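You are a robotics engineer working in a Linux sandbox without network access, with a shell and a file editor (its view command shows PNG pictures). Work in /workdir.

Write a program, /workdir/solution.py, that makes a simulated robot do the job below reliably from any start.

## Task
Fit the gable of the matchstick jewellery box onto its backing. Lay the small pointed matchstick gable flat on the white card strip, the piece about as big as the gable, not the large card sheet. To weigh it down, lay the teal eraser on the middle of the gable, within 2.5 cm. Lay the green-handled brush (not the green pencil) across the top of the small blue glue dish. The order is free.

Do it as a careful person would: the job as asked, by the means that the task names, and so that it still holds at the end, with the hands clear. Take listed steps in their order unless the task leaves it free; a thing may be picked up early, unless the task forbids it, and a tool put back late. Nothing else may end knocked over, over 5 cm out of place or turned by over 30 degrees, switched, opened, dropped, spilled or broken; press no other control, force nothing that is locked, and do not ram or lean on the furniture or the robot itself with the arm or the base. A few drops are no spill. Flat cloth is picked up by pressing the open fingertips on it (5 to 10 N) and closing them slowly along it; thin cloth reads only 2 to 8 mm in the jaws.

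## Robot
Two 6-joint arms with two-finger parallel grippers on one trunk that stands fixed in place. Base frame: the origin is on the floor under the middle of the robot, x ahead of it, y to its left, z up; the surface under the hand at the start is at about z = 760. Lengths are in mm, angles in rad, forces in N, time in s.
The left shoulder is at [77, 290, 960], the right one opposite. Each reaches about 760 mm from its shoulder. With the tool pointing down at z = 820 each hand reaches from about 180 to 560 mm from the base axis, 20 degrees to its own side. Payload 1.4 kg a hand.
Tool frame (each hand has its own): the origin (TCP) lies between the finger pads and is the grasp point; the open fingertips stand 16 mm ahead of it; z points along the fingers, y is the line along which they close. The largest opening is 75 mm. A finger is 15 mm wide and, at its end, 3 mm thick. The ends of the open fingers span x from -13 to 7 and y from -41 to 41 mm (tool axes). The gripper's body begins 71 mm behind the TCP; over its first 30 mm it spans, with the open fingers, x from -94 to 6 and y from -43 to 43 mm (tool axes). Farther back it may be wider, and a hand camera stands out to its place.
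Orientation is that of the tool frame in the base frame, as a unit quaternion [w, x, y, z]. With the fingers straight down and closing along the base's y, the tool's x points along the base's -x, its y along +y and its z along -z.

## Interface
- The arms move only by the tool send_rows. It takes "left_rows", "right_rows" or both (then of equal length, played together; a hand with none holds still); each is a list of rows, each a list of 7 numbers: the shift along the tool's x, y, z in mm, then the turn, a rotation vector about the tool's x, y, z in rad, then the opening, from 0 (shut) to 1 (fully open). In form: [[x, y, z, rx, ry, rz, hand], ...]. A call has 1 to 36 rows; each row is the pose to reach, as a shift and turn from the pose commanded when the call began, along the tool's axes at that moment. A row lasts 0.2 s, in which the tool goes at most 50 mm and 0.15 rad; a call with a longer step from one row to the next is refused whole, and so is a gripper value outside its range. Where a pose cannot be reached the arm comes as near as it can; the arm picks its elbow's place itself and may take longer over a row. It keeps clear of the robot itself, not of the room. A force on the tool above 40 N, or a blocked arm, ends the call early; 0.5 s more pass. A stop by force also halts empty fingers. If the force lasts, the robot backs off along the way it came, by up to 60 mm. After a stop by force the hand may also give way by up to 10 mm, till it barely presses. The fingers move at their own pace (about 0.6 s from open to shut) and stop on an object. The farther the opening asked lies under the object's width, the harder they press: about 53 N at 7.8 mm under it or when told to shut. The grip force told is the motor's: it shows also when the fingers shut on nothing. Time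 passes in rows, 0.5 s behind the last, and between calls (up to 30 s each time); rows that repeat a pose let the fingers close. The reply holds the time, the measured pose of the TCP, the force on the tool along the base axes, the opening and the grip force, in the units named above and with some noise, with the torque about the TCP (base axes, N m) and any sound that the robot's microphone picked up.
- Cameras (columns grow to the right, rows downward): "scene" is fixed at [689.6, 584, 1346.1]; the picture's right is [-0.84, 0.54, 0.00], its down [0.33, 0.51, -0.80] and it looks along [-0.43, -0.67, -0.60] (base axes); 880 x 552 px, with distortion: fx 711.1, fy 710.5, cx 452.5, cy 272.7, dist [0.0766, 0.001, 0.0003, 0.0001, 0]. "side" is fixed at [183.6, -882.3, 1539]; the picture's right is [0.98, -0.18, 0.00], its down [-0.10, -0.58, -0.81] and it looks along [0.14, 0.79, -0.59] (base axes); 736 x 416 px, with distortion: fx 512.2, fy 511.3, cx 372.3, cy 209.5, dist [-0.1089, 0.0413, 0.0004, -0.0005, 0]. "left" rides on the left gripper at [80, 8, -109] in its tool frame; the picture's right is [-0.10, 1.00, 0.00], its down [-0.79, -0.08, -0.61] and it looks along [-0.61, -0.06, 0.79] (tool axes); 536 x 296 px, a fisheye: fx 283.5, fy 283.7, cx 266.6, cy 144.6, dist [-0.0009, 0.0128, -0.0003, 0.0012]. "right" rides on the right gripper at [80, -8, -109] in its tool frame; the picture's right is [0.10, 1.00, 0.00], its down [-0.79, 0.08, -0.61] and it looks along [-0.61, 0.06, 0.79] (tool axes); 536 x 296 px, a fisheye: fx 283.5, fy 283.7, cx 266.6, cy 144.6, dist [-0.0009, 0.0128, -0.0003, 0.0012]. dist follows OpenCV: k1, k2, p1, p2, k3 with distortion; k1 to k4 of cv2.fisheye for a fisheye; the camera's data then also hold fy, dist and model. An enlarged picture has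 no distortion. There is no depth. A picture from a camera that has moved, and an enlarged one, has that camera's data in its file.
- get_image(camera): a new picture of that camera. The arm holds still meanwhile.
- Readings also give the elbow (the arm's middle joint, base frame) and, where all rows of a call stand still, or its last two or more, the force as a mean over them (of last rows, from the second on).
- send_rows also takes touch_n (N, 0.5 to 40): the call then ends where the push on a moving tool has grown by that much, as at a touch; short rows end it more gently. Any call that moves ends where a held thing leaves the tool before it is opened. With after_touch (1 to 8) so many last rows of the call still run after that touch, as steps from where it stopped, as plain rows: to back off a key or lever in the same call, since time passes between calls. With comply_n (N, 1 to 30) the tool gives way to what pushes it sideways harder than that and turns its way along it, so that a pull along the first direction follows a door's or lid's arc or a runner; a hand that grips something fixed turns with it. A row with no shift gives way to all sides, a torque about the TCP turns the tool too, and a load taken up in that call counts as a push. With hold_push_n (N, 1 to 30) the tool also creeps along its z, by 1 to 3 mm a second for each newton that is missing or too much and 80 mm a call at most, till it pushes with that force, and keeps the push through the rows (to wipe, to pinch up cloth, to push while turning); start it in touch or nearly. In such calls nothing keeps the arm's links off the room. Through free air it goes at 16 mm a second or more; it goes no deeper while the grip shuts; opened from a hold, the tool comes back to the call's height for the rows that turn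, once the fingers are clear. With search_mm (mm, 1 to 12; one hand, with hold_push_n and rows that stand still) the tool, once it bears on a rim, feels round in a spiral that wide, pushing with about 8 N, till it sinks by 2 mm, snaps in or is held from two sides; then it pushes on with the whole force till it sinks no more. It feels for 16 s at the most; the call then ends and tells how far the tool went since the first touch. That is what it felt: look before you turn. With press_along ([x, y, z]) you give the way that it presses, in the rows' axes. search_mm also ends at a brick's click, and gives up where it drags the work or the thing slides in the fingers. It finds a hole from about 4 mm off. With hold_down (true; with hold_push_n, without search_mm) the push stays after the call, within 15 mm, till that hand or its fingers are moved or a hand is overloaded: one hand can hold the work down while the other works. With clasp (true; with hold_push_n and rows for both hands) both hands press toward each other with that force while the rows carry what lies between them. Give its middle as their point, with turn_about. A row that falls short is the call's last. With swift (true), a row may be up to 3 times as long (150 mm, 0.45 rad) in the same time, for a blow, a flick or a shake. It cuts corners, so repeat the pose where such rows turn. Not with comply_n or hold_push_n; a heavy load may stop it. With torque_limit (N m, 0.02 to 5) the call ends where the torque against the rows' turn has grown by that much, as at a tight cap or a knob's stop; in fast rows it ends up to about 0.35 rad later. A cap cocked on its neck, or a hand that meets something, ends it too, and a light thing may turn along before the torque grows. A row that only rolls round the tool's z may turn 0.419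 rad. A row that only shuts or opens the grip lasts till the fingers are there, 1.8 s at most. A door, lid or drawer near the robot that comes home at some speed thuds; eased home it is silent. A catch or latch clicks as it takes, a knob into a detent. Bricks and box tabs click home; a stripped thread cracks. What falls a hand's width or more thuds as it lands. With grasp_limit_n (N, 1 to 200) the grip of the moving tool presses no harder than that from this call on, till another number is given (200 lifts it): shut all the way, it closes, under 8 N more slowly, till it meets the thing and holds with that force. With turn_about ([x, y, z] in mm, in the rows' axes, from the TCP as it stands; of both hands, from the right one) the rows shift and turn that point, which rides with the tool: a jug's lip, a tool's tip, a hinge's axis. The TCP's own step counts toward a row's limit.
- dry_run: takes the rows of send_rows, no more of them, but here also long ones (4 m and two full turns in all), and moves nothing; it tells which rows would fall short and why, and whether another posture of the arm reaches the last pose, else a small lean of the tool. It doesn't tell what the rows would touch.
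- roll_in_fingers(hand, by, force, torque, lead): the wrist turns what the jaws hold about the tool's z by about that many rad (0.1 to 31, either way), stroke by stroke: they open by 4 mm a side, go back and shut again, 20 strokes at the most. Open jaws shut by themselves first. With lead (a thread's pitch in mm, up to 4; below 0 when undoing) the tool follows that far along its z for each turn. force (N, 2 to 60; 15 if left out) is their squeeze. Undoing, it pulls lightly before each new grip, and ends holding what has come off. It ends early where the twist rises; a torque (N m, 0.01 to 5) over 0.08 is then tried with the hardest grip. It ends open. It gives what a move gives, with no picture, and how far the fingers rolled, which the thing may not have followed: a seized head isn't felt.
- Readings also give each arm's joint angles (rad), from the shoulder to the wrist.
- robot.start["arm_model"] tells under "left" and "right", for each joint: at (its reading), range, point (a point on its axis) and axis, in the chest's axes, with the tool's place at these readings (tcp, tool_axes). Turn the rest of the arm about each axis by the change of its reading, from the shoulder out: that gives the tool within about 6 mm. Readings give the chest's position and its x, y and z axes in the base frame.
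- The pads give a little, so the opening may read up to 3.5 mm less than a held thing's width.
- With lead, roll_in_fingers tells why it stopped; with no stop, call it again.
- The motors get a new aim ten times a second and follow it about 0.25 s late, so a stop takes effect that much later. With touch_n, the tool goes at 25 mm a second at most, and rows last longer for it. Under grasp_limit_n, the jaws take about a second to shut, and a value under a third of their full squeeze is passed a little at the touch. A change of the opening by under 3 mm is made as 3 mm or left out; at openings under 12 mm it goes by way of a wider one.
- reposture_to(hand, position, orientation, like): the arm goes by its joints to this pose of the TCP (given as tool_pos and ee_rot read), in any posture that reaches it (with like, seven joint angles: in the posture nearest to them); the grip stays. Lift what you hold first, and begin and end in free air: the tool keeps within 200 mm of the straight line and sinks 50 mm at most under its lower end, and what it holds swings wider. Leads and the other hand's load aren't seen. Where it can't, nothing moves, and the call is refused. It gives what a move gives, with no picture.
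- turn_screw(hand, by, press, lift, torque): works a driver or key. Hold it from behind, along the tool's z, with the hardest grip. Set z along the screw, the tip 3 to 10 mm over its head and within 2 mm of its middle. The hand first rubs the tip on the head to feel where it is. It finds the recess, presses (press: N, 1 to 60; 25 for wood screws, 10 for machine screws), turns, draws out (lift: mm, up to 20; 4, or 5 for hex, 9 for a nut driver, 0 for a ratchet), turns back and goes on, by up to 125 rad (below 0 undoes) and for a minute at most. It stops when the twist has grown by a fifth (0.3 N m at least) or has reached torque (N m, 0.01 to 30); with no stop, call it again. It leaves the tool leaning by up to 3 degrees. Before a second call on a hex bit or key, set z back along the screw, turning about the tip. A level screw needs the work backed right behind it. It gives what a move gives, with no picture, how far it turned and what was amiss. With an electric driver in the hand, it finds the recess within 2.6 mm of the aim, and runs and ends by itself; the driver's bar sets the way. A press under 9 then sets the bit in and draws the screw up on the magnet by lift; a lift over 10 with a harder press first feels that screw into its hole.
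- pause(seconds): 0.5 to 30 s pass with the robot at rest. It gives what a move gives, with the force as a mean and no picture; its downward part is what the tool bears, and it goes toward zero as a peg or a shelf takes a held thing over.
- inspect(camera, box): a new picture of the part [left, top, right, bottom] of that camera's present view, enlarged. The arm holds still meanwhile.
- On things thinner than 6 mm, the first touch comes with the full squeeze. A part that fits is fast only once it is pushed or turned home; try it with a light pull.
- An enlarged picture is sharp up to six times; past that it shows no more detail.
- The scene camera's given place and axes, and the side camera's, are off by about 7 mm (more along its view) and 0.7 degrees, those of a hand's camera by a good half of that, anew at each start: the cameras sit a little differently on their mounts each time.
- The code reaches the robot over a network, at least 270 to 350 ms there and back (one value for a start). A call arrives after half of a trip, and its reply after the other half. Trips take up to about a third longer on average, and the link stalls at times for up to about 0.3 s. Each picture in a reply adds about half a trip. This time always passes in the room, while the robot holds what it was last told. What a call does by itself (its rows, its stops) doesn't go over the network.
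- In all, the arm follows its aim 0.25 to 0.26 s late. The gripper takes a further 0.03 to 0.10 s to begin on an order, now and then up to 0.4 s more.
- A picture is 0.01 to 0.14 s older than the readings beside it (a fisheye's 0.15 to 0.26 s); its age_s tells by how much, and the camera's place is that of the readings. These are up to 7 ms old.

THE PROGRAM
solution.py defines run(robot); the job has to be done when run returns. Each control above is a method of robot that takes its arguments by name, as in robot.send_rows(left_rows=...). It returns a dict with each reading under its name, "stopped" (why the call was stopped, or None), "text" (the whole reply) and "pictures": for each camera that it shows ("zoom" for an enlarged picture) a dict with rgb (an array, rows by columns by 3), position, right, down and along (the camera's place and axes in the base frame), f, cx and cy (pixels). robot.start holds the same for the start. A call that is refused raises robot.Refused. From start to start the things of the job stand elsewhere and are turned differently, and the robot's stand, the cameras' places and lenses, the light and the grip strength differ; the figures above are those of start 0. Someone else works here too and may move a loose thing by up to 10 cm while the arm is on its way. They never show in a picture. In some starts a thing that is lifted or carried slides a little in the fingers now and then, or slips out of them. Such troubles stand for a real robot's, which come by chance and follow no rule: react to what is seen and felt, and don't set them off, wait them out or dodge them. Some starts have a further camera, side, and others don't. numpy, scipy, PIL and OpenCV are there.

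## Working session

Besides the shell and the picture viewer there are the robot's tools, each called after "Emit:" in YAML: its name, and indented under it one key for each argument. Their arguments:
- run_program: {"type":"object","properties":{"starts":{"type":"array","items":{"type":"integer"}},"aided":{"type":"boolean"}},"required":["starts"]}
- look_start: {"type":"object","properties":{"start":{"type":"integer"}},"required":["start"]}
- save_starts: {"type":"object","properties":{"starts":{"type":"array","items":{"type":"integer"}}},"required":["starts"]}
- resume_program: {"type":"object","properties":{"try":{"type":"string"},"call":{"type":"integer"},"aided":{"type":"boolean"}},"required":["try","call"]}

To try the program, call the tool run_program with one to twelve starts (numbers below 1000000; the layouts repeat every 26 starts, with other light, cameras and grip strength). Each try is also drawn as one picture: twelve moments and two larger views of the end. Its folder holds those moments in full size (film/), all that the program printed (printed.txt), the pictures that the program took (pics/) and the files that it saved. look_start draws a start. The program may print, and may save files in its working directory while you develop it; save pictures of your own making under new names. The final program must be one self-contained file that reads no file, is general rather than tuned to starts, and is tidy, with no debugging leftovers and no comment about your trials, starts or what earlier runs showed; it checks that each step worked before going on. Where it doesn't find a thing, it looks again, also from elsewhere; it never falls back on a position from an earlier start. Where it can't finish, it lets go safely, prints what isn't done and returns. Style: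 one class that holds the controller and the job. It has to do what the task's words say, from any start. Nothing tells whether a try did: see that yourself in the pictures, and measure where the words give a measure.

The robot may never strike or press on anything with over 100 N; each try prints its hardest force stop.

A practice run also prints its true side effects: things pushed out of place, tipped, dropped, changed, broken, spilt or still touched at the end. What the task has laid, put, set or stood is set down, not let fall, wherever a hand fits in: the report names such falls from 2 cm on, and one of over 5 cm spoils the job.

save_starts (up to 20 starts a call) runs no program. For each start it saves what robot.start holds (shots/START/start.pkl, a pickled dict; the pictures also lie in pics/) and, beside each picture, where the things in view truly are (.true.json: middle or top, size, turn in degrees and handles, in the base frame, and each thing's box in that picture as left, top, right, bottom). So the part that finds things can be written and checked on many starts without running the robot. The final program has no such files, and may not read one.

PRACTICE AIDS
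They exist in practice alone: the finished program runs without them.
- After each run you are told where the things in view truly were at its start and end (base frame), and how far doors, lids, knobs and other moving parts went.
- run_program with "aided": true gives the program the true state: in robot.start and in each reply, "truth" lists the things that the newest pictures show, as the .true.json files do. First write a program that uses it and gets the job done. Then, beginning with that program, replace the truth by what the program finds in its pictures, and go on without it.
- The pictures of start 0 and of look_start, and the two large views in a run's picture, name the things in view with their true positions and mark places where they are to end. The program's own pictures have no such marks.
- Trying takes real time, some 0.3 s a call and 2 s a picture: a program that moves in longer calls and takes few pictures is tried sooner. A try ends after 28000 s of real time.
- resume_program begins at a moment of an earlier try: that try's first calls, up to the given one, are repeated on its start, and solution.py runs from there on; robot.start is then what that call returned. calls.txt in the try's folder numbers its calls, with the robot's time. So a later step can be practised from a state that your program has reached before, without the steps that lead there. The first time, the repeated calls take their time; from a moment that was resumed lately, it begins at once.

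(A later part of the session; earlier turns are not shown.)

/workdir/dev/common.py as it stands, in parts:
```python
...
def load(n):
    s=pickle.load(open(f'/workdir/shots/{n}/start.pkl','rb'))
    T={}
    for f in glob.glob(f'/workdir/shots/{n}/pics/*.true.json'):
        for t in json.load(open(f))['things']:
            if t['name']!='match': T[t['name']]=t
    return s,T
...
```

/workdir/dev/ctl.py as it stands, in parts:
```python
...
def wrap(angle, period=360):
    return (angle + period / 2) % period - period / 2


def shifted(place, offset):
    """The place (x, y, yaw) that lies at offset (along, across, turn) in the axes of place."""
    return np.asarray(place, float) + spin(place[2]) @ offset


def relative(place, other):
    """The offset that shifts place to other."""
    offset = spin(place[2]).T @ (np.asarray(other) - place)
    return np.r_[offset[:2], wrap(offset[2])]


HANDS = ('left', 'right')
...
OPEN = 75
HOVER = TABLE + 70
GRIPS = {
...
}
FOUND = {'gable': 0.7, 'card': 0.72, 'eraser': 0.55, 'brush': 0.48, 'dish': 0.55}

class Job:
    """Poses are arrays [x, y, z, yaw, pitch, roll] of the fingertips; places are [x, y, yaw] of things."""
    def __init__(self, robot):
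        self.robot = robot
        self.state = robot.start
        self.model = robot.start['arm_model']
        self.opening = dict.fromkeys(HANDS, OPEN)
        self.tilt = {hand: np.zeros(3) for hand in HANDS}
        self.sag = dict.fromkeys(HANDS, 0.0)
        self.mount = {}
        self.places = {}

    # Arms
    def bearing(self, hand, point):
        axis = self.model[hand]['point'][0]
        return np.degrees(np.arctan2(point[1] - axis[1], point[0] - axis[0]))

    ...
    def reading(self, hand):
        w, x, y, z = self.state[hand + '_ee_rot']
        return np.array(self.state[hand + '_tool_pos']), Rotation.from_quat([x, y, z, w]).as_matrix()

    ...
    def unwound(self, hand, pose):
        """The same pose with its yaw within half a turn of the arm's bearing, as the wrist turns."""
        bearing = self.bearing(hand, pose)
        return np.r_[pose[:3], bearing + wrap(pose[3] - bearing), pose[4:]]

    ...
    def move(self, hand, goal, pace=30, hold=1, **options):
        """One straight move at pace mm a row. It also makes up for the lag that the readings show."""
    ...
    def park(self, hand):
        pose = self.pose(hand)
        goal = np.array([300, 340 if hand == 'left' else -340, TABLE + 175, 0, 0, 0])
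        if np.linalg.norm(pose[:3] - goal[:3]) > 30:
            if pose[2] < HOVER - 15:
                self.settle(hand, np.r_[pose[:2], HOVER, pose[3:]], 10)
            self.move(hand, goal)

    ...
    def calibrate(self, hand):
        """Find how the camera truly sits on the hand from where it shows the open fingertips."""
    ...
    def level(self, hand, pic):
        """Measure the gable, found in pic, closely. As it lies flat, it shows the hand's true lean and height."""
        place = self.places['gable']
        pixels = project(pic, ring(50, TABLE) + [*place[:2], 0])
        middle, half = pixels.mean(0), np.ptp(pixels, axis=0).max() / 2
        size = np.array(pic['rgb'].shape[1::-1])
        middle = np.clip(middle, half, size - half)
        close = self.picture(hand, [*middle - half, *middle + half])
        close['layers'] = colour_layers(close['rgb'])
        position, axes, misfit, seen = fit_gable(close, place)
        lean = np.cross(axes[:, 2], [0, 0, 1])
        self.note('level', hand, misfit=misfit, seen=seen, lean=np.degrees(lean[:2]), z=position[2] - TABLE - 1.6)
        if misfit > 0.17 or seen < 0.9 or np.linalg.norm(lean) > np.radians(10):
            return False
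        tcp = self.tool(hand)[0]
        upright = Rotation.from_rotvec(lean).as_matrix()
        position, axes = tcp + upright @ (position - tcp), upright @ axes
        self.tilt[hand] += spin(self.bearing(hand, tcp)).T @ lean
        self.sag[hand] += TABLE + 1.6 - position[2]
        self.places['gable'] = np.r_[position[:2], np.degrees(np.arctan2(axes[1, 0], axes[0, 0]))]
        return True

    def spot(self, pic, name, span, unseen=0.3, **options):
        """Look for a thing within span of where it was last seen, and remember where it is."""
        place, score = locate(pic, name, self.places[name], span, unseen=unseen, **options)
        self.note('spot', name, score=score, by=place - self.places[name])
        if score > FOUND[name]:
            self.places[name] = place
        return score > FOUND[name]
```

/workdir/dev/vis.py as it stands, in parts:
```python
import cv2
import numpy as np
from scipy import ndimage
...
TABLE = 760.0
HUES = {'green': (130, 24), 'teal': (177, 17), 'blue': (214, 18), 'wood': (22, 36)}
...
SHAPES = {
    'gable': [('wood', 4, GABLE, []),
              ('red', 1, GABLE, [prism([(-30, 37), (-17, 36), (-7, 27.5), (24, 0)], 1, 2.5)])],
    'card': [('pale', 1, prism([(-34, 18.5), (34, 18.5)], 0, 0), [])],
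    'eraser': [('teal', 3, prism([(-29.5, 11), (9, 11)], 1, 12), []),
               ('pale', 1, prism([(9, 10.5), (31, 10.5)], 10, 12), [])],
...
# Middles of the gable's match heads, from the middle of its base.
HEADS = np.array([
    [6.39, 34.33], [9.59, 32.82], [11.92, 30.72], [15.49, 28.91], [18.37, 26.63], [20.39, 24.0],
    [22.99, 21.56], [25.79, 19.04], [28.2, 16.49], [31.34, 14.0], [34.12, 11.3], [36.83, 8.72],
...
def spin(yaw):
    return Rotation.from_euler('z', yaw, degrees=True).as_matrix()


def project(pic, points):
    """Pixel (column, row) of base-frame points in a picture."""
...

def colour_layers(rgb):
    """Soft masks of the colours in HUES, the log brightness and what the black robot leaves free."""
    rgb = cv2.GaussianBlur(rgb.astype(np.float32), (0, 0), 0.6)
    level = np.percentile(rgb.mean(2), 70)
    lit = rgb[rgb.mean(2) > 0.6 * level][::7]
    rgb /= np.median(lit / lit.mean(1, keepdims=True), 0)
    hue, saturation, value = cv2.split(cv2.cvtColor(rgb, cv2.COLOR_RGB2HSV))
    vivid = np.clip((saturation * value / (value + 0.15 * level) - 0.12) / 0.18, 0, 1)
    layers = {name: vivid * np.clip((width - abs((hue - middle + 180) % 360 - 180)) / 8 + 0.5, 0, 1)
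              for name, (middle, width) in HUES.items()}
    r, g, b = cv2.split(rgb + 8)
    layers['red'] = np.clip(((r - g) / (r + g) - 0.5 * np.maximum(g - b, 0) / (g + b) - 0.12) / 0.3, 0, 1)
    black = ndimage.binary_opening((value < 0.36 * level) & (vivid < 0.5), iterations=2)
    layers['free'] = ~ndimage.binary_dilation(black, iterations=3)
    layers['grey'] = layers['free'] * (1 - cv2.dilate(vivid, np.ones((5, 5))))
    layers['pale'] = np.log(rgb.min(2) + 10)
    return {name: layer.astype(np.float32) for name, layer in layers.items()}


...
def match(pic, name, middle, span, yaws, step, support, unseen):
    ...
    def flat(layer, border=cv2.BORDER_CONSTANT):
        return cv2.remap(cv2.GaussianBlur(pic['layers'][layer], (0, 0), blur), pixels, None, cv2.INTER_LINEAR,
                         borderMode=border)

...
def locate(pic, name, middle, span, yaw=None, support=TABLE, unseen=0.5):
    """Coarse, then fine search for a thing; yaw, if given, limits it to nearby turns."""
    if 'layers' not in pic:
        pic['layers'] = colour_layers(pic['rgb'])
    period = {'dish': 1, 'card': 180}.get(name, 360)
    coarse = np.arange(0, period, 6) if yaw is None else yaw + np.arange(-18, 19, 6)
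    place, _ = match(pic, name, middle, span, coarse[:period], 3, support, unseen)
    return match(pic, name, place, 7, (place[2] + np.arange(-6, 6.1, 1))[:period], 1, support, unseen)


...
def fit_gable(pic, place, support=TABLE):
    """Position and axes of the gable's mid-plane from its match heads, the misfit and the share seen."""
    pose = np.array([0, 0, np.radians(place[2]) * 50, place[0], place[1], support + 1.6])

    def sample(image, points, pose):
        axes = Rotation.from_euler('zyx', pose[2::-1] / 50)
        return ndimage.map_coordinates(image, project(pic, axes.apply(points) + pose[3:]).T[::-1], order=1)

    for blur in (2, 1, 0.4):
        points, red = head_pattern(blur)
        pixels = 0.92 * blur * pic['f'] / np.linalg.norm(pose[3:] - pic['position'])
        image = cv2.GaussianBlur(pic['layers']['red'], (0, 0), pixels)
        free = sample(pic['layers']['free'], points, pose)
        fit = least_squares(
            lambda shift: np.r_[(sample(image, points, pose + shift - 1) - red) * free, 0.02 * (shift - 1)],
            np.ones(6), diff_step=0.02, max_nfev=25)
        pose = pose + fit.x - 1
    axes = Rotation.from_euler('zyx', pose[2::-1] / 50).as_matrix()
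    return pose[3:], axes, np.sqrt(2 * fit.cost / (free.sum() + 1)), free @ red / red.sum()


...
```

```bash
cd /workdir/dev; python - <<'E'
s=open('vis.py').read()
import re,numpy as np,pickle
th,V=pickle.load(open('ba2.pkl','rb')); H=(th[:58].reshape(29,2)*1.013).round(2).tolist()
rows=[', '.join(map(str,H[i:i+6])) for i in range(0,29,6)]
s=re.sub(r"HEADS = np.array\(\[.*?\]\]\)","HEADS = np.array([\n    "+',\n    '.join(rows)+"])",s,flags=re.S)
s=s.replace("import cv2\n","from itertools import product\n\nimport cv2\n",1)
s+='''

def hide(pic, name, place, support):
    """Mark the part of a picture that a thing covers, so that it counts as unseen in later searches."""
    corners = np.concatenate([part[2] for part in SHAPES[name]]) @ spin(place[2]).T + [*place[:2], support]
    cover = np.zeros(pic['rgb'].shape[:2], np.uint8)
    cv2.fillConvexPoly(cover, cv2.convexHull(np.int32(project(pic, corners))), 1)
    for layer in ('free', 'grey'):
        layers_of(pic)[layer] *= 1 - cv2.dilate(cover, np.ones((7, 7)))


def outline(name, place):
    """Points round a thing, seen from above."""
    corners = cv2.convexHull(np.concatenate([part[2][:, :2] for part in SHAPES[name]]).astype(np.float32))[:, 0]
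    points = [np.linspace(a, b, int(np.linalg.norm(b - a) / 8) + 1, endpoint=False)
              for a, b in zip(corners, np.roll(corners, -1, 0))]
    return np.concatenate(points) @ spin(place[2])[:2, :2].T + place[:2]
'''
s=s.replace('''def colour_layers(rgb):
    """Soft masks of the colours in HUES, the log brightness and what the black robot leaves free."""
    rgb = cv2.GaussianBlur(rgb.astype''','''def layers_of(pic):
    """Soft masks of the things' colours, the log brightness and what the black robot leaves free."""
    if 'layers' in pic:
        return pic['layers']
    rgb = cv2.GaussianBlur(pic['rgb'].astype''')
s=s.replace('''    return {name: layer.astype(np.float32) for name, layer in layers.items()}''','''    pic['layers'] = {name: layer.astype(np.float32) for name, layer in layers.items()}
    return pic['layers']''')
s=s.replace("""    if 'layers' not in pic:
        pic['layers'] = colour_layers(pic['rgb'])
""","")
s=s.replace("pic['layers'][layer], (0","layers_of(pic)[layer], (0").replace("pic['layers']['red']","layers_of(pic)['red']").replace("pic['layers']['free']","layers_of(pic)['free']")
open('vis.py','w').write(s)
c=open('ctl.py').read()
c=c.replace("""        close = self.picture(hand, [*middle - half, *middle + half])
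        close['layers'] = colour_layers(close['rgb'])
        position, axes, misfit, seen = fit_gable(close, place)""","""        position, axes, misfit, seen = fit_gable(self.picture(hand, [*middle - half, *middle + half]), place)""")
c=c.replace("""        self.places['gable'] = np.r_[position[:2], np.degrees(np.arctan2(axes[1, 0], axes[0, 0]))]
""","""        self.places['gable'] = np.r_[position[:2], np.degrees(np.arctan2(axes[1, 0], axes[0, 0]))]
        self.levelled.add(hand)
""")
c=c.replace("""        self.places = {}
""","""        self.levelled = set()
        self.places = {}
        self.support = dict.fromkeys(SHAPES, TABLE)
        self.laid_by = {}
""")
a=c.index("HOVER = TABLE"); b=c.index("FOUND =")
c=c[:a]+'''HOVER = TABLE + 65
WORK_AREA = ([440, 0], [270, 400])
GOES_ON = {'brush': 'dish', 'gable': 'card', 'eraser': 'gable'}
HEIGHT = {'card': 0.3, 'gable': 3.2, 'eraser': 12, 'brush': 8, 'dish': 27}
# at: where the tool may grip (along, across, turn); open, shut, release: openings asked; widths: read when
# it is held; above: fingertips over what it lies on; lean: cost of a degree of pitch.
GRIPS = {
    'gable': dict(at=[(5.8, 0.9, 90)], open=64, shut=40, release=75, widths=(44, 54), force=12, above=0, lean=2),
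    'eraser': dict(at=[(0, 0, 0)], open=42, shut=0, release=52, widths=(8, 26), force=15, above=5.5, lean=0.7),
    'brush': dict(at=[(4, 0, 0), (-14, 0, 0), (26, 0, 0), (-30, 0, 0)], open=28, shut=0, release=34,
                  widths=(3, 11), force=20, above=0, lean=0.3),
}
'''+c[b:]
a=c.index("    def spot(")
c=c[:a]+'''    def spot(self, pic, name, span, unseen=0.3, steady=False):
        """Look for a thing within span of its last place (steady: turned much as it was) and note where it is."""
        last = self.places[name]
        place, score = locate(pic, name, last, span, last[2] if steady else None, self.support[name], unseen)
        self.note('spot', name, score=score, by=relative(last, place))
        if score > FOUND[name]:
            self.places[name] = place
        return score > FOUND[name]

    def fixed_views(self):
        return (self.picture(camera) for camera in ('scene', 'side') if camera in self.robot.start['pictures'])

    def all_views(self):
        """Pictures of the work area, from the fixed cameras first and then from both hands."""
        for hand in HANDS:
            self.park(hand)
        yield from self.fixed_views()
        for hand, side in zip(HANDS, (1, -1)):
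            self.opening[hand] = OPEN
            for x, y, pitch in ((360, 150, 0), (440, 150, 25), (250, 150, 0), (380, 20, 10)):
                self.move(hand, np.array([x, side * y, TABLE + 130, 0, pitch, 0]))
                yield self.picture(hand)
            self.park(hand)

    def find(self, names, views, not_at=None):
        """Search the whole work area for things; not_at is a place where a close look showed none."""
        missing = list(names)
        for pic in views:
            for name in list(missing):
                place, score = locate(pic, name, *WORK_AREA)
                self.note('find', name, score=score, place=place)
                refuted = not_at is not None and np.linalg.norm(place[:2] - not_at[:2]) < 30
                if score > FOUND[name] and (pic.get('model') == 'fisheye' or not refuted):
                    self.places[name], self.support[name] = place, TABLE
                    missing.remove(name)
            if not missing:
                break
        return missing

    def find_again(self, name):
        if self.find([name], self.all_views(), self.places[name]):
            raise RuntimeError(f'cannot see the {name}')

    # Planning

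    def clearance(self, points, names):
        """Least distance from points to these things, seen from above."""
        shapes = [outline(name, self.places[name]).astype(np.float32) for name in names if name in self.places]
        return min((-cv2.pointPolygonTest(shape, (float(x), float(y)), True)
                    for shape in shapes for x, y in points), default=1e3)

    def goals(self, name):
        """Places where a thing would lie right, each with a cost, and the height it would lie at."""
        under = GOES_ON[name]
        place, top = self.places[under], self.support[under] + HEIGHT[under]
        if name == 'brush':
            goals = [np.r_[place[:2], yaw] for yaw in range(0, 360, 15)]
            gaps = [self.clearance(outline(name, goal), ['card', 'gable', 'eraser']) for goal in goals]
            return [(0.4 * max(0, 90 - gap), goal, top) for goal, gap in zip(goals, gaps)]
        if name == 'eraser':
            return [(0.4 * abs(wrap(turn - 90, 180)), shifted(place, [0, 0, turn]), top)
                    for turn in range(0, 360, 30)]
        goals = [(abs(along), shifted(place, [along, 0, turn]))
                 for along in (0, 3, -3, 6, -6) for turn in (90, -90)]
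        return [(cost + 4 * max(0, 7 - self.clearance(outline(name, goal), ['eraser'])), goal, top)
                for cost, goal in goals]

    def spare_places(self, name):
        """Free places on the table in the reach of both arms."""
        others = [other for other in SHAPES if other != name]
        places = [np.array(place, float)
                  for place in product((350, 400), range(-120, 241, 60), range(0, 360, 45))]
        return [(0.1 * abs(place[1] + 20), place, TABLE) for place in places
                if 310 < outline(name, place)[:, 0].min() and outline(name, place)[:, 0].max() < 480
                and self.clearance(outline(name, place), others) > 30]

    @staticmethod
    def grip_pose(plan, place, z):
        """Pose with the lowest corner of the fingers at height z, at the planned grip of a thing in that place."""
        pitch = np.radians(plan['pitch'])
        x, y, yaw = shifted(shifted(place, plan['grip']), [5 * np.sin(pitch) * 1.5, 0, 0])
        return np.array([x, y, z + 6 * abs(np.sin(pitch)), yaw, plan['pitch'], 0])

    def least_margin(self, hand, poses):
        least = 1.0
        for pose in poses:
            least = min(least, self.margin(hand, pose))
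            if least < 0.03:
                break
        return least

    def delivery_margin(self, plan, start, goal, top):
        """Least joint margin in carrying a thing from start to goal and setting it down there."""
        hand = plan['hand']
        begin, end = (self.unwound(hand, self.grip_pose(plan, place, top + 20)) for place in (start, goal))
        return self.least_margin(hand, [self.viewpoint(end), np.r_[end[:2], top + 45, end[3:]],
                                        *np.linspace(begin, end, 5)[1:-1]])

    @staticmethod
    def viewpoint(pose):
        """A little ahead of a pose: from there the camera sees past a held thing onto its goal."""
        return np.r_[shifted(pose[[0, 1, 3]], [VIEW_AHEAD, 0, 0])[:2], pose[2:]]

    def plan(self, name, start, goals):
        """The best hand, grip, lean and goal for moving a thing, or None if no arm reaches."""
        kind = GRIPS[name]
        others = [other for other in SHAPES if other not in (name, 'card') and HEIGHT[other] > kind['above']]
        picks = []
        for hand, (rank, at), flip, pitch in product(HANDS, enumerate(kind['at']), (0, 180), PITCHES):
            plan = dict(hand=hand, grip=np.add(at, [0, 0, flip]), pitch=pitch)
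            fingers = [shifted(shifted(start, plan['grip']), [x, side * (kind['open'] / 2 + 2), 0])[:2]
                       for x in (-6, 0, 12) for side in (1, -1)]
            crowding = max(0, 5 - self.clearance(fingers, others))
            picks.append((abs(pitch) * kind['lean'] + 15 * rank + 8 * crowding, plan))
        best, lowest = None, np.inf
        for pick_cost, plan in sorted(picks, key=lambda pick: pick[0]):
            if pick_cost >= lowest:
                break
            hand = plan['hand']
            low, high = (self.unwound(hand, self.grip_pose(plan, start, z)) for z in (TABLE, HOVER))
            pick_margin = self.least_margin(hand, [high, low])
            for goal_cost, goal, top in sorted(goals, key=lambda goal: goal[0]):
                turn = self.unwound(hand, self.grip_pose(plan, goal, top))[3] - low[3]
                cost = pick_cost + goal_cost + 0.03 * abs(turn)
                if pick_margin < 0.03 or cost >= lowest:
                    continue
                margin = min(pick_margin + 0.05, self.delivery_margin(plan, start, goal, top))
                cost += 120 * max(0, 0.25 - margin)
                if margin > 0.03 and cost < lowest:
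                    best, lowest = dict(plan, goal=goal, top=top, cost=cost), cost
        return best

    def choose(self, name, aside):
        """A plan that lays a thing on its goal, or first on a spare place from where that is in reach."""
        start = self.places[name]
        if aside:
            plan = self.plan(name, start, self.spare_places(name))
        else:
            plan = self.plan(name, start, self.goals(name))
            if plan:
                return dict(plan, final=True)
            spare = self.spare_places(name)
            while plan := self.plan(name, start, spare):
                if self.plan(name, plan['goal'], self.goals(name)):
                    break
                spare = [place for place in spare if place[1] is not plan['goal']]
        if plan is None:
            raise RuntimeError(f'no arm can move the {name} to its place')
        return dict(plan, final=False)

    # Handling

    def hover(self, hand, pose):
        """Bring the empty hand to a pose above the things, with the other one out of the way."""
        self.park(HANDS[1 - HANDS.index(hand)])
        self.rise(hand)
        self.opening[hand] = OPEN
        self.settle(hand, pose, 5)

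    def rise(self, hand):
        pose = self.pose(hand)
        if pose[2] < HOVER - 15:
            self.settle(hand, np.r_[pose[:2], HOVER, pose[3:]], 12)

    def bear(self, hand, pose, z):
        """Lower the hand at a pose until something near height z holds it up; gives the height reached.

        The joints are soft, so asking for a few mm more than there is presses with a few N.
        """
        pressed = 0
        for aim in z - np.arange(5, 30, 4):
            before = self.pose(hand)[2]
            self.move(hand, np.r_[pose[:2], min(aim, before - 4), pose[3:]], pace=3, touch_n=14)
            reached = self.pose(hand)[2]
            pressed = reached - min(aim, before - 4)
            self.note('bear', aim=aim - z, reached=reached - z, force=self.state[hand + '_wrist_force'][2])
            if pressed > 3:
                break
        self.ease(hand, min(pressed, 10))
        return reached

    def ease(self, hand, lift):
        """Take back that much of the downward command, which unloads the hand without raising it."""
        self.send(hand, [[*self.reading(hand)[1].T @ [0, 0, lift], 0, 0, 0]] * 2)

    def fingers(self, hand, opening, **options):
        self.opening[hand] = opening
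        self.send(hand, [[0] * 6] * 6, **options)

    def check_held(self, hand, name):
        low, high = GRIPS[name]['widths']
        if not low < self.state[hand + '_opening'] < high:
            raise RuntimeError(f'the {name} is not in the fingers')

    def approach(self, name, aside):
        """Hover over a thing and see it there; plan anew for as long as it is found somewhere else."""
        for _ in range(6):
            plan = self.choose(name, aside)
            self.note('plan', name, plan['hand'], **{k: v for k, v in plan.items() if k != 'hand'})
            hand, planned = plan['hand'], self.places[name]
            if hand not in self.levelled and name != 'gable' and 'eraser' not in self.laid_by:
                self.visit_gable(hand)
            self.hover(hand, self.grip_pose(plan, planned, HOVER))
            pic = self.picture(hand)
            if not self.spot(pic, name, 130):
                self.find_again(name)
                continue
            if name == 'gable':
                self.level(hand, pic)
            change = relative(planned, self.places[name])
            if np.linalg.norm(change[:2]) < 15 and abs(change[2]) < 10:
                return plan
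        raise RuntimeError(f'cannot get over the {name}')

    def visit_gable(self, hand):
        """Look at the gable from nearby, to level this hand."""
        axis = np.array(self.model[hand]['point'][0][:2])
        way = self.places['gable'][:2] - axis
        point = axis + way * min(1, 430 / np.linalg.norm(way))
        self.hover(hand, np.array([*point, HOVER + 15, self.bearing(hand, point), 0, 0]))
        pic = self.picture(hand)
        if self.spot(pic, 'gable', 130):
            self.level(hand, pic)

    def pick(self, name, plan):
        """Come down on a thing in stages, looking at each, and grip it."""
        hand, kind, support = plan['hand'], GRIPS[name], self.support[name]
        self.settle(hand, self.grip_pose(plan, self.places[name], support + 30), 3)
        pic = self.picture(hand)
        if not self.spot(pic, name, 25, steady=True):
            raise RuntimeError(f'the {name} is no longer under the hand')
        if name == 'gable':
            self.level(hand, pic)
        self.opening[hand] = kind['open']
        for _ in range(3):
            aimed = self.places[name]
            self.settle(hand, self.grip_pose(plan, aimed, support + HEIGHT[name] + 8))
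            if not self.spot(self.picture(hand), name, 15, unseen=0.15, steady=True):
                raise RuntimeError(f'the {name} is no longer under the hand')
            change = relative(aimed, self.places[name])
            if np.linalg.norm(change[:2]) < 3.5 and abs(change[2]) < 3.5:
                break
        pose = self.grip_pose(plan, self.places[name], support + kind['above'])
        if kind['above']:
            self.settle(hand, pose, pace=3)
        else:
            self.sag[hand] += np.clip(pose[2] - self.bear(hand, pose, pose[2]), -3, 10)
        self.fingers(hand, kind['shut'], grasp_limit_n=kind['force'])
        self.note('grip', opening=self.state[hand + '_opening'], z=self.pose(hand)[2] - support)
        self.check_held(hand, name)

    def carry_height(self, name, plan, goal, top):
        """As low as clears everything on the way."""
        hand = plan['hand']
        begin, end = self.pose(hand), self.unwound(hand, self.grip_pose(plan, goal, top))
        path = [self.held_place(plan, pose) for pose in np.linspace(begin, end, 12)]
        points = np.concatenate([outline(name, place) for place in path])
        tops = [self.support[other] + HEIGHT[other] for other in self.places
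                if other != name and self.clearance(points, [other]) < 35]
        return max([TABLE + 12, top, *tops]) + 12

    @staticmethod
    def held_place(plan, pose):
        """Where the held thing is when the hand is at a pose."""
        grip = Job.grip_pose(plan, np.zeros(3), 0)[[0, 1, 3]]
        return shifted(pose[[0, 1, 3]], relative(grip, np.zeros(3)))

    def carry(self, name, plan, goal, top, ahead=False):
        """Lift the held thing and bring it over a goal, or to the viewpoint of it; gives its height."""
        hand, above = plan['hand'], GRIPS[name]['above']
        height = self.carry_height(name, plan, goal, top)
        end = self.grip_pose(plan, goal, height + above)
        pose = self.pose(hand)
        if pose[2] < end[2] - 4:
            self.settle(hand, np.r_[pose[:2], end[2], pose[3:]], 4, pace=10)
            self.check_held(hand, name)
        self.settle(hand, self.viewpoint(end) if ahead else end, 3, pace=15)
        self.check_held(hand, name)
        return height

    def see_held(self, pic, name, plan):
        """Note how the thing now sits in the fingers and mask it in the picture."""
        pose = self.pose(plan['hand'])
        level = self.grip_pose(plan, np.zeros(3), GRIPS[name]['above'])[2]
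        place, support = self.held_place(plan, pose), pose[2] - level
        if name != 'brush':
            seen, score = locate(pic, name, place, 15, place[2], support, unseen=0.15)
            self.note('held', name, score=score, by=relative(place, seen))
            if score > FOUND[name]:
                plan['grip'] = relative(seen, shifted(place, plan['grip']))
                place = seen
        hide(pic, name, place, support)

    def deliver(self, name, plan):
        """Carry the held thing to what it goes on, wherever that is now. False if it is lost or out of reach."""
        hand, under = plan['hand'], GOES_ON[name]
        for _ in range(6):
            self.carry(name, plan, plan['goal'], plan['top'], ahead=True)
            expected = self.places[under]
            pic = self.picture(hand)
            self.see_held(pic, name, plan)
            near = self.spot(pic, under, 25, unseen=0.12, steady=True)
            if not near and not self.spot(pic, under, 130) and self.find([under], self.fixed_views(), expected):
                return False
            here = self.held_place(plan, self.pose(hand))
            goals = [(cost + 0.2 * abs(wrap(goal[2] - here[2])), goal, top) for cost, goal, top in self.goals(name)
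                     if self.delivery_margin(plan, here, goal, top) > 0.02]
            if not goals:
                return False
            _, plan['goal'], plan['top'] = min(goals, key=lambda goal: goal[0])
            if near and np.linalg.norm(self.places[under][:2] - expected[:2]) < 6:
                return True
        return False

    def set_down(self, name, plan, goal, top):
        """Lower the held thing until it rests on the goal, and let go."""
        hand, kind = plan['hand'], GRIPS[name]
        self.carry(name, plan, goal, top)
        self.settle(hand, self.grip_pose(plan, goal, top + kind['above'] + 9), pace=10)
        self.check_held(hand, name)
        pose = self.grip_pose(plan, goal, top + kind['above'])
        reached = self.bear(hand, pose, pose[2])
        if name == 'gable':
            self.sag[hand] += np.clip(pose[2] - reached, -5, 5)
        self.fingers(hand, kind['release'])
        self.places[name], self.support[name] = goal, top
        self.rise(hand)

    def transfer(self, name, aside=False):
        """Move a thing to its goal, or to a spare place; gives the plan if it has been laid on its goal."""
        plan = self.approach(name, aside)
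        origin, support = self.places[name], self.support[name]
        self.pick(name, plan)
        self.support[name] = TABLE
        if plan['final'] and not self.deliver(name, plan):
            self.set_down(name, plan, origin, support)
            self.find_again(GOES_ON[name])
            return None
        self.set_down(name, plan, plan['goal'], plan['top'])
        return plan if plan['final'] else None

    # The job

    def lies_right(self, name, plan):
        """Look from above whether a thing lies on its goal."""
        hand, under = plan['hand'], GOES_ON[name]
        self.hover(hand, self.grip_pose(plan, plan['goal'], max(HOVER, plan['top'] + 45)))
        pic = self.picture(hand)
        if not self.spot(pic, name, 40):
            return False
        hide(pic, name, self.places[name], self.support[name])
        if not self.spot(pic, under, 30, unseen=0.08, steady=True):
            return False
        offset = relative(self.places[under], self.places[name])
        self.note('check', name, offset=offset)
        return np.linalg.norm(offset[:2]) < LIMIT[name]

    def run(self):
        for hand in HANDS:
            self.calibrate(hand)
        missing = self.find(SHAPES, self.all_views())
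        for name in GOES_ON:
            for _ in range(6):
                try:
                    plan = self.transfer(name)
                    if plan and self.lies_right(name, plan):
                        self.laid_by[name] = plan
                        break
                except RuntimeError as trouble:
                    print(trouble)
                    for hand in HANDS:
                        self.fingers(hand, GRIPS[name]['release'])
                        self.rise(hand)
        for hand in HANDS:
            self.park(hand)
        print('done', list(self.laid_by))
'''
c=c.replace("FOUND = {","PITCHES = (0, 10, -10, 20, -20, 30)\nVIEW_AHEAD = 16\nLIMIT = {'brush': 22, 'gable': 10, 'eraser': 15}\nFOUND = {")
c=c.replace("""            if pose[2] < HOVER - 15:
                self.settle(hand, np.r_[pose[:2], HOVER, pose[3:]], 10)
""","""            self.rise(hand)
""")
open('ctl.py','w').write(c)
E
cat > dbg.py <<'E'


import pickle,sys,io,traceback
np.set_printoptions(suppress=True,precision=1,linewidth=200)
class Dbg(Job):
    lines=[]; pics=[]; short=[]
    def note(s,*a,**k):
        t=' '.join([f"{s.state['clock']:.0f}",f'p{len(s.pics)-1}',*map(str,a),*[f'{n}={np.round(v,2)}' for n,v in k.items()]]); s.lines.append(t)
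    def send(s,hand,rows,**o):
        r=super().send(hand,rows,**o)
        if r['stopped']: s.note('STOP',r['stopped'][:110])
        for k in r:
            if 'out of reach' in k: s.note('SHORT',hand,pose=s.pose(hand))
        if 'sound' in r: s.note('SOUND',r['sound'])
        return r
    def settle(s,hand,goal,within=1.5,pace=30):
        m=super().settle(hand,goal,within,pace)
        if np.linalg.norm(m[:3])>within+1: s.note('UNSETTLED',miss=m)
        return m
    def picture(s,c,box=None):
        p=super().picture(c,box); s.pics.append({k:v for k,v in p.items() if k!='layers'}); return p
def run(robot):
    j=Dbg(robot)
    import builtins
    globals()['print']=lambda *a:(j.note('PRINT',*a),builtins.print(*a))
    try: j.run()
    except Exception: builtins.print(traceback.format_exc()[-900:])
    open('notes.txt','w').write('\n'.join(j.lines)+'\n'); pickle.dump(j.pics,open('pics.pkl','wb'))
E
cat > build.sh <<'E'
cd /workdir/dev; cat vis.py ctl.py dbg.py > ../solution.py; python -m pyflakes ../solution.py 2>/dev/null; python -m py_compile ../solution.py
E
sh build.sh
cat > tplan.py <<'E'
import os; os.environ['OMP_NUM_THREADS']='1'; os.environ['OPENBLAS_NUM_THREADS']='1'
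from common import load
exec(open('vis.py').read()+open('ctl.py').read())
import types,time
np.set_printoptions(suppress=True,precision=0,linewidth=200)
N={'gable':'matchstick gable','card':'card strip','eraser':'eraser','brush':'glue brush','dish':'glue dish'}
for n in range(26):
    s,T=load(n); j=Job(types.SimpleNamespace(start=s))
    j.places={k:np.array([*T[v]['centre'][:2],T[v].get('yaw',7)+(12 if k=='gable' else 0)]) for k,v in N.items()}
    out=f'{n:2d} '
    for name in GOES_ON:
        t=time.time(); p=j.choose(name,False); j.places[name]=p['goal']; j.support[name]=p['top']
        out+=f"{name} {p['hand'][0]} p{p['pitch']} g{p['grip'][[0,2]]} c{p['cost']:.0f} {'' if p['final'] else 'RELAY'} {time.time()-t:.1f}s | "
    print(out)
E
python tplan.py
```

```text
 0 brush r p0 g[4 0] c1  0.1s | gable l p0 g[  6. 270.] c1  0.0s | eraser l p0 g[  0 180] c2  0.0s | 
 1 brush r p30 g[  4 180] c9  0.5s | gable l p0 g[ 6. 90.] c1  0.0s | eraser l p0 g[  0 180] c2  0.0s | 
 2 brush r p20 g[  4 180] c7  0.5s | gable l p0 g[ 6. 90.] c0  0.0s | eraser l p0 g[  0 180] c2  0.0s | 
 3 brush r p30 g[4 0] c9  0.3s | gable l p10 g[ 6. 90.] c21  0.1s | eraser l p0 g[  0 180] c2  0.0s | 
 4 brush r p0 g[4 0] c4  0.2s | gable l p0 g[ 6. 90.] c1  0.0s | eraser l p0 g[0 0] c3  0.0s | 
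 5 brush r p0 g[  4 180] c0  0.1s | gable l p0 g[  6. 270.] c1  0.0s | eraser l p0 g[  0 180] c2  0.0s | 
 6 brush r p30 g[4 0] c12  0.7s | gable l p0 g[ 6. 90.] c3  0.0s | eraser l p0 g[  0 180] c2  0.0s | 
 7 brush r p20 g[4 0] c6  0.2s | gable l p0 g[  6. 270.] c1  0.0s | eraser l p0 g[0 0] c3  0.0s | 
 8 brush r p30 g[4 0] c11  0.4s | gable l p0 g[  6. 270.] c0  0.0s | eraser l p0 g[  0 180] c2  0.0s | 
 9 brush r p0 g[4 0] c3  0.1s | gable l p0 g[  6. 270.] c0  0.0s | eraser l p20 g[0 0] c17  0.1s | 
10 brush r p30 g[  4 180] c12  0.7s | gable l p10 g[ 6. 90.] c37  0.1s | eraser l p0 g[  0 180] c2  0.0s | 
11 brush r p-10 g[4 0] c4  0.2s | gable l p0 g[  6. 270.] c3  0.0s | eraser l p0 g[0 0] c3  0.0s | 
12 brush r p30 g[  4 180] c10  0.6s | gable r p10 g[  6. 270.] c25  0.1s | eraser l p0 g[0 0] c3  0.0s | 
13 brush r p0 g[4 0] c1  0.1s | gable l p0 g[  6. 270.] c3  0.0s | eraser l p0 g[  0 180] c2  0.0s | 
14 brush r p-10 g[4 0] c3  0.2s | gable l p0 g[  6. 270.] c3  0.0s | eraser l p0 g[  0 180] c3  0.0s | 
15 brush r p0 g[4 0] c5  0.2s | gable l p0 g[  6. 270.] c2  0.0s | eraser l p0 g[  0 180] c2  0.0s | 
16 brush r p30 g[  4 180] c9  0.8s | gable l p0 g[ 6. 90.] c1  0.0s | eraser l p0 g[  0 180] c2  0.0s | 
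17 brush r p0 g[4 0] c4  0.1s | gable l p0 g[  6. 270.] c3  0.0s | eraser l p0 g[0 0] c3  0.0s | 
18 brush r p0 g[4 0] c1  0.1s | gable l p0 g[ 6. 90.] c0  0.0s | eraser l p0 g[  0 180] c2  0.0s | 
19 brush r p0 g[4 0] c2  0.2s | gable l p0 g[ 6. 90.] c1  0.0s | eraser l p0 g[  0 180] c2  0.0s | 
20 brush r p0 g[4 0] c0  0.1s | gable l p0 g[ 6. 90.] c2  0.0s | eraser l p0 g[  0 180] c2  0.0s | 
21 brush r p0 g[  4 180] c0  0.1s | gable l p0 g[ 6. 90.] c3  0.0s | eraser l p0 g[0 0] c3  0.0s | 
22 brush r p30 g[4 0] c9  0.3s | gable l p0 g[ 6. 90.] c1  0.0s | eraser l p0 g[0 0] c3  0.0s | 
23 brush r p30 g[4 0] c11  0.3s | gable l p20 g[  6. 270.] c44  0.1s | eraser l p0 g[0 0] c7  0.0s | 
24 brush r p30 g[  4 180] c9  0.7s | gable l p0 g[  6. 270.] c0  0.0s | eraser l p0 g[  0 180] c2  0.0s | 
25 brush r p20 g[  4 180] c6  0.5s | gable l p0 g[ 6. 90.] c3  0.0s | eraser l p0 g[  0 180] c2  0.0s | 
```

Emit:
run_program:
  starts: [0,1,11]

```text
start 0: the program ran to its end; ended at 7 s after 7 calls; force stops 0; side effects: none; picture: runs/009_start0/film.png
truly, at the start (base frame, mm): matchstick gable middle [337.0, -10.0, 762.0], turned 124.0 degrees; card strip middle [400.0, 100.0, 760.0], its own corners [[364.0, 114.0, 760.0], [368.0, 77.0, 760.0], [436.0, 85.0, 760.0], [432.0, 122.0, 760.0]], 100% lying open; eraser middle [403.0, 249.0, 766.0], turned -90.0 degrees; glue brush middle [341.0, -133.0, 764.0], turned 137.0 degrees; glue dish middle [496.0, -140.0, 773.0], turned 27.0 degrees; varnish brush middle [602.0, -344.0, 766.0], turned -4.0 degrees; match middle [516.0, 301.0, 761.0], turned -66.0 degrees; match middle [530.0, 290.0, 761.0], turned -71.0 degrees; match middle [526.0, 306.0, 764.0], turned 33.0 degrees; long matchstick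 panel middle [588.0, 62.0, 763.0], turned -90.0 degrees; match middle [556.0, 274.0, 761.0], turned -43.0 degrees; match middle [536.0, 318.0, 761.0], turned 113.0 degrees; match middle [521.0, 336.0, 761.0], turned -92.0 degrees; match middle [536.0, 323.0, 764.0], turned 7.0 degrees; paint brush middle [596.0, -393.0, 765.0], turned 7.0 degrees; match middle [574.0, 290.0, 761.0], turned 106.0 degrees
truly, at the end (base frame, mm): matchstick gable middle [337.0, -10.0, 762.0], turned 124.0 degrees; card strip middle [400.0, 100.0, 760.0], its own corners [[364.0, 114.0, 760.0], [368.0, 77.0, 760.0], [436.0, 85.0, 760.0], [432.0, 122.0, 760.0]], 100% lying open; eraser middle [403.0, 249.0, 766.0], turned -90.0 degrees; glue brush middle [341.0, -133.0, 764.0], turned 137.0 degrees; glue dish middle [496.0, -140.0, 773.0], turned 27.0 degrees; match middle [516.0, 301.0, 761.0], turned -66.0 degrees; match middle [516.0, 376.0, 761.0], turned -88.0 degrees; match middle [526.0, 306.0, 764.0], turned 33.0 degrees; match middle [530.0, 290.0, 761.0], turned -71.0 degrees; match middle [536.0, 323.0, 764.0], turned 7.0 degrees; matchbox middle [545.0, 445.0, 767.0], turned 8.0 degrees; match middle [556.0, 274.0, 761.0], turned -43.0 degrees; blue matchbox tray middle [545.0, 445.0, 764.0], slid to 0.0 (shut 0.0, open 40.0); card sliver middle [537.0, -196.0, 760.0], turned -90.0 degrees; match middle [582.0, 322.0, 764.0], turned -4.0 degrees; match middle [580.0, 313.0, 761.0], turned -38.0 degrees
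truly, parts that move: blue matchbox tray slides from 0 (shut) to 40 (open) mm: 0 at the start, 0 to 0 on the way, 0 at the end
 k.items()]]); s.lines.append(t)
                                                                                   ~~~~~~~~^^^^^
    return _wrapfunc(a, 'round', decimals=decimals, out=out)
    return _wrapit(obj, method, *args, **kwds)
    result = getattr(arr, method)(*args, **kwds)
numpy._core._exceptions._UFuncOutputCastingError: Cannot cast ufunc 'multiply' output from dtype('float64') to dtype('bool') with casting rule 'same_kind'

start 1: the program ran to its end; ended at 10 s after 9 calls; force stops 0; side effects: none; picture: runs/009_start1/film.png
truly, at the start (base frame, mm): matchstick gable middle [299.0, -75.0, 762.0], turned -77.0 degrees; card strip middle [400.0, 100.0, 760.0], its own corners [[364.0, 114.0, 760.0], [368.0, 77.0, 760.0], [436.0, 85.0, 760.0], [432.0, 122.0, 760.0]], 100% lying open; eraser middle [435.0, 230.0, 766.0], turned -90.0 degrees; glue brush middle [385.0, -215.0, 764.0], turned 132.0 degrees; glue dish middle [572.0, -182.0, 773.0], turned -180.0 degrees; long matchstick panel middle [588.0, 62.0, 763.0], turned -90.0 degrees; match middle [516.0, 301.0, 761.0], turned -66.0 degrees; match middle [530.0, 290.0, 761.0], turned -71.0 degrees; match middle [526.0, 306.0, 764.0], turned 33.0 degrees; match middle [556.0, 274.0, 761.0], turned -43.0 degrees; match middle [536.0, 318.0, 761.0], turned 113.0 degrees; match middle [521.0, 336.0, 761.0], turned -92.0 degrees; match middle [536.0, 323.0, 764.0], turned 7.0 degrees; match middle [574.0, 290.0, 761.0], turned 106.0 degrees; match middle [587.0, 274.0, 761.0], turned -114.0 degrees; match middle [533.0, 351.0, 761.0], turned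 -79.0 degrees
truly, at the end (base frame, mm): matchstick gable middle [299.0, -75.0, 762.0], turned -77.0 degrees; card strip middle [400.0, 100.0, 760.0], its own corners [[364.0, 114.0, 760.0], [368.0, 77.0, 760.0], [436.0, 85.0, 760.0], [432.0, 122.0, 760.0]], 100% lying open; eraser middle [435.0, 230.0, 766.0], turned -90.0 degrees; glue brush middle [385.0, -215.0, 764.0], turned 132.0 degrees; glue dish middle [572.0, -182.0, 773.0], turned -180.0 degrees; match middle [516.0, 376.0, 761.0], turned -88.0 degrees; match middle [516.0, 301.0, 761.0], turned -66.0 degrees; match middle [521.0, 336.0, 761.0], turned -92.0 degrees; match middle [526.0, 306.0, 764.0], turned 33.0 degrees; match middle [533.0, 351.0, 761.0], turned -79.0 degrees; match middle [536.0, 323.0, 764.0], turned 7.0 degrees; match middle [536.0, 365.0, 764.0], turned 65.0 degrees; match middle [535.0, 374.0, 764.0], turned 64.0 degrees; match middle [530.0, 290.0, 761.0], turned -71.0 degrees; match middle [536.0, 318.0, 761.0], turned 113.0 degrees; match middle [544.0, 377.0, 761.0], turned 94.0 degrees
 k.items()]]); s.lines.append(t)
                                                                                   ~~~~~~~~^^^^^
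    return _wrapfunc(a, 'round', decimals=decimals, out=out)
    return _wrapit(obj, method, *args, **kwds)
    result = getattr(arr, method)(*args, **kwds)
numpy._core._exceptions._UFuncOutputCastingError: Cannot cast ufunc 'multiply' output from dtype('float64') to dtype('bool') with casting rule 'same_kind'

start 11: the program ran to its end; ended at 8 s after 7 calls; force stops 0; side effects: none; picture: runs/009_start11/film.png
truly, at the start (base frame, mm): matchstick gable middle [277.0, -36.0, 762.0], turned -28.0 degrees; card strip middle [400.0, 100.0, 760.0], its own corners [[364.0, 114.0, 760.0], [368.0, 78.0, 760.0], [436.0, 86.0, 760.0], [432.0, 122.0, 760.0]], 100% lying open; eraser middle [455.0, 109.0, 766.0], turned -90.0 degrees; glue brush middle [323.0, -160.0, 764.0], turned 145.0 degrees; glue dish middle [519.0, -123.0, 773.0], turned 123.0 degrees; match middle [516.0, 301.0, 761.0], turned -66.0 degrees; match middle [530.0, 290.0, 761.0], turned -71.0 degrees; match middle [526.0, 306.0, 764.0], turned 33.0 degrees; match middle [556.0, 274.0, 761.0], turned -43.0 degrees; long matchstick panel middle [588.0, 62.0, 763.0], turned -90.0 degrees; match middle [536.0, 319.0, 761.0], turned 113.0 degrees; match middle [536.0, 323.0, 764.0], turned 7.0 degrees; match middle [521.0, 336.0, 761.0], turned -92.0 degrees; match middle [574.0, 290.0, 761.0], turned 106.0 degrees; match middle [587.0, 274.0, 761.0], turned -114.0 degrees; match middle [578.0, 297.0, 764.0], turned 84.0 degrees
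truly, at the end (base frame, mm): matchstick gable middle [277.0, -36.0, 762.0], turned -28.0 degrees; card strip middle [400.0, 100.0, 760.0], its own corners [[364.0, 114.0, 760.0], [368.0, 78.0, 760.0], [436.0, 86.0, 760.0], [432.0, 122.0, 760.0]], 100% lying open; eraser middle [455.0, 109.0, 766.0], turned -90.0 degrees; glue brush middle [323.0, -160.0, 764.0], turned 145.0 degrees; glue dish middle [519.0, -123.0, 773.0], turned 123.0 degrees; match middle [516.0, 376.0, 761.0], turned -88.0 degrees; match middle [516.0, 301.0, 761.0], turned -66.0 degrees; match middle [521.0, 336.0, 761.0], turned -92.0 degrees; match middle [526.0, 306.0, 764.0], turned 33.0 degrees; match middle [533.0, 351.0, 761.0], turned -79.0 degrees; match middle [536.0, 323.0, 764.0], turned 7.0 degrees; match middle [536.0, 365.0, 764.0], turned 65.0 degrees; match middle [535.0, 374.0, 764.0], turned 65.0 degrees; match middle [530.0, 290.0, 761.0], turned -71.0 degrees; match middle [536.0, 319.0, 761.0], turned 113.0 degrees; match middle [544.0, 377.0, 761.0], turned 94.0 degrees
 k.items()]]); s.lines.append(t)
                                                                                   ~~~~~~~~^^^^^
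    return _wrapfunc(a, 'round', decimals=decimals, out=out)
    return _wrapit(obj, method, *args, **kwds)
    result = getattr(arr, method)(*args, **kwds)
numpy._core._exceptions._UFuncOutputCastingError: Cannot cast ufunc 'multiply' output from dtype('float64') to dtype('bool') with casting rule 'same_kind'
```

```bash
cd /workdir/runs; cat 009_start0/notes.txt; ls 009_start0
```

```text
6 p4 find gable score=0.86 place=[350. -10. 136.]
6 p4 find card score=0.96 place=[412. 101.   6.]
6 p4 find eraser score=0.82 place=[416. 249. 271.]
6 p4 find brush score=0.6 place=[ 354. -126.  137.]
6 p4 find dish score=0.83 place=[ 506. -135.   -6.]
calls.txt
film
film.png
notes.txt
pics
pics.pkl
printed.txt
solution.py
```

```bash
cd /workdir/dev; sed -i 's/np.round(v,2)/np.round(np.asarray(v,float),2)/; s/\[-900:\]/[-500:]/' dbg.py; sh build.sh
```

```text
(no output)
```

Emit:
run_program:
  starts: [0]

```text
start 0: the program ran to its end; ended at 404 s after 286 calls; force stops 0; side effects: none; picture: runs/010_start0/film.png
truly, at the start (base frame, mm): matchstick gable middle [337.0, -10.0, 762.0], turned 124.0 degrees; card strip middle [400.0, 100.0, 760.0], its own corners [[364.0, 114.0, 760.0], [368.0, 77.0, 760.0], [436.0, 85.0, 760.0], [432.0, 122.0, 760.0]], 100% lying open; eraser middle [403.0, 249.0, 766.0], turned -90.0 degrees; glue brush middle [341.0, -133.0, 764.0], turned 137.0 degrees; glue dish middle [496.0, -140.0, 773.0], turned 27.0 degrees; varnish brush middle [602.0, -344.0, 766.0], turned -4.0 degrees; match middle [516.0, 301.0, 761.0], turned -66.0 degrees; match middle [530.0, 290.0, 761.0], turned -71.0 degrees; match middle [526.0, 306.0, 764.0], turned 33.0 degrees; long matchstick panel middle [588.0, 62.0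, 763.0], turned -90.0 degrees; match middle [556.0, 274.0, 761.0], turned -43.0 degrees; match middle [536.0, 318.0, 761.0], turned 113.0 degrees; match middle [521.0, 336.0, 761.0], turned -92.0 degrees; match middle [536.0, 323.0, 764.0], turned 7.0 degrees; paint brush middle [596.0, -393.0, 765.0], turned 7.0 degrees; match middle [574.0, 290.0, 761.0], turned 106.0 degrees
truly, at the end (base frame, mm): matchstick gable middle [405.0, 102.0, 762.0], turned 83.0 degrees; card strip middle [399.0, 101.0, 760.0], its own corners [[364.0, 116.0, 760.0], [368.0, 79.0, 760.0], [435.0, 86.0, 760.0], [431.0, 123.0, 760.0]], 100% lying open; eraser middle [403.0, 101.0, 769.0], turned -175.0 degrees; glue brush middle [499.0, -142.0, 790.0], turned 136.0 degrees; glue dish middle [496.0, -140.0, 773.0], turned 27.0 degrees; match middle [516.0, 301.0, 761.0], turned -66.0 degrees; match middle [516.0, 376.0, 761.0], turned -88.0 degrees; match middle [521.0, 336.0, 761.0], turned -92.0 degrees; match middle [526.0, 306.0, 764.0], turned 33.0 degrees; match middle [533.0, 351.0, 761.0], turned -79.0 degrees; match middle [530.0, 290.0, 761.0], turned -71.0 degrees; match middle [536.0, 323.0, 764.0], turned 7.0 degrees; match middle [536.0, 318.0, 761.0], turned 113.0 degrees; match middle [536.0, 365.0, 764.0], turned 65.0 degrees; match middle [535.0, 374.0, 764.0], turned 64.0 degrees; match middle [544.0, 377.0, 761.0], turned 94.0 degrees
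truly, parts that move: blue matchbox tray slides from 0 (shut) to 40 (open) mm: 0 at the start, 0 to 0 on the way, 0 at the end; green matchbox tray slides from 0 (shut) to 40 (open) mm: 0 at the start, 0 to 0 on the way, 0 at the end; purple matchbox tray slides from 0 (shut) to 40 (open) mm: 0 at the start, 0 to 0 on the way, 0 at the end
the brush is no longer under the hand
done ['brush', 'gable']
```

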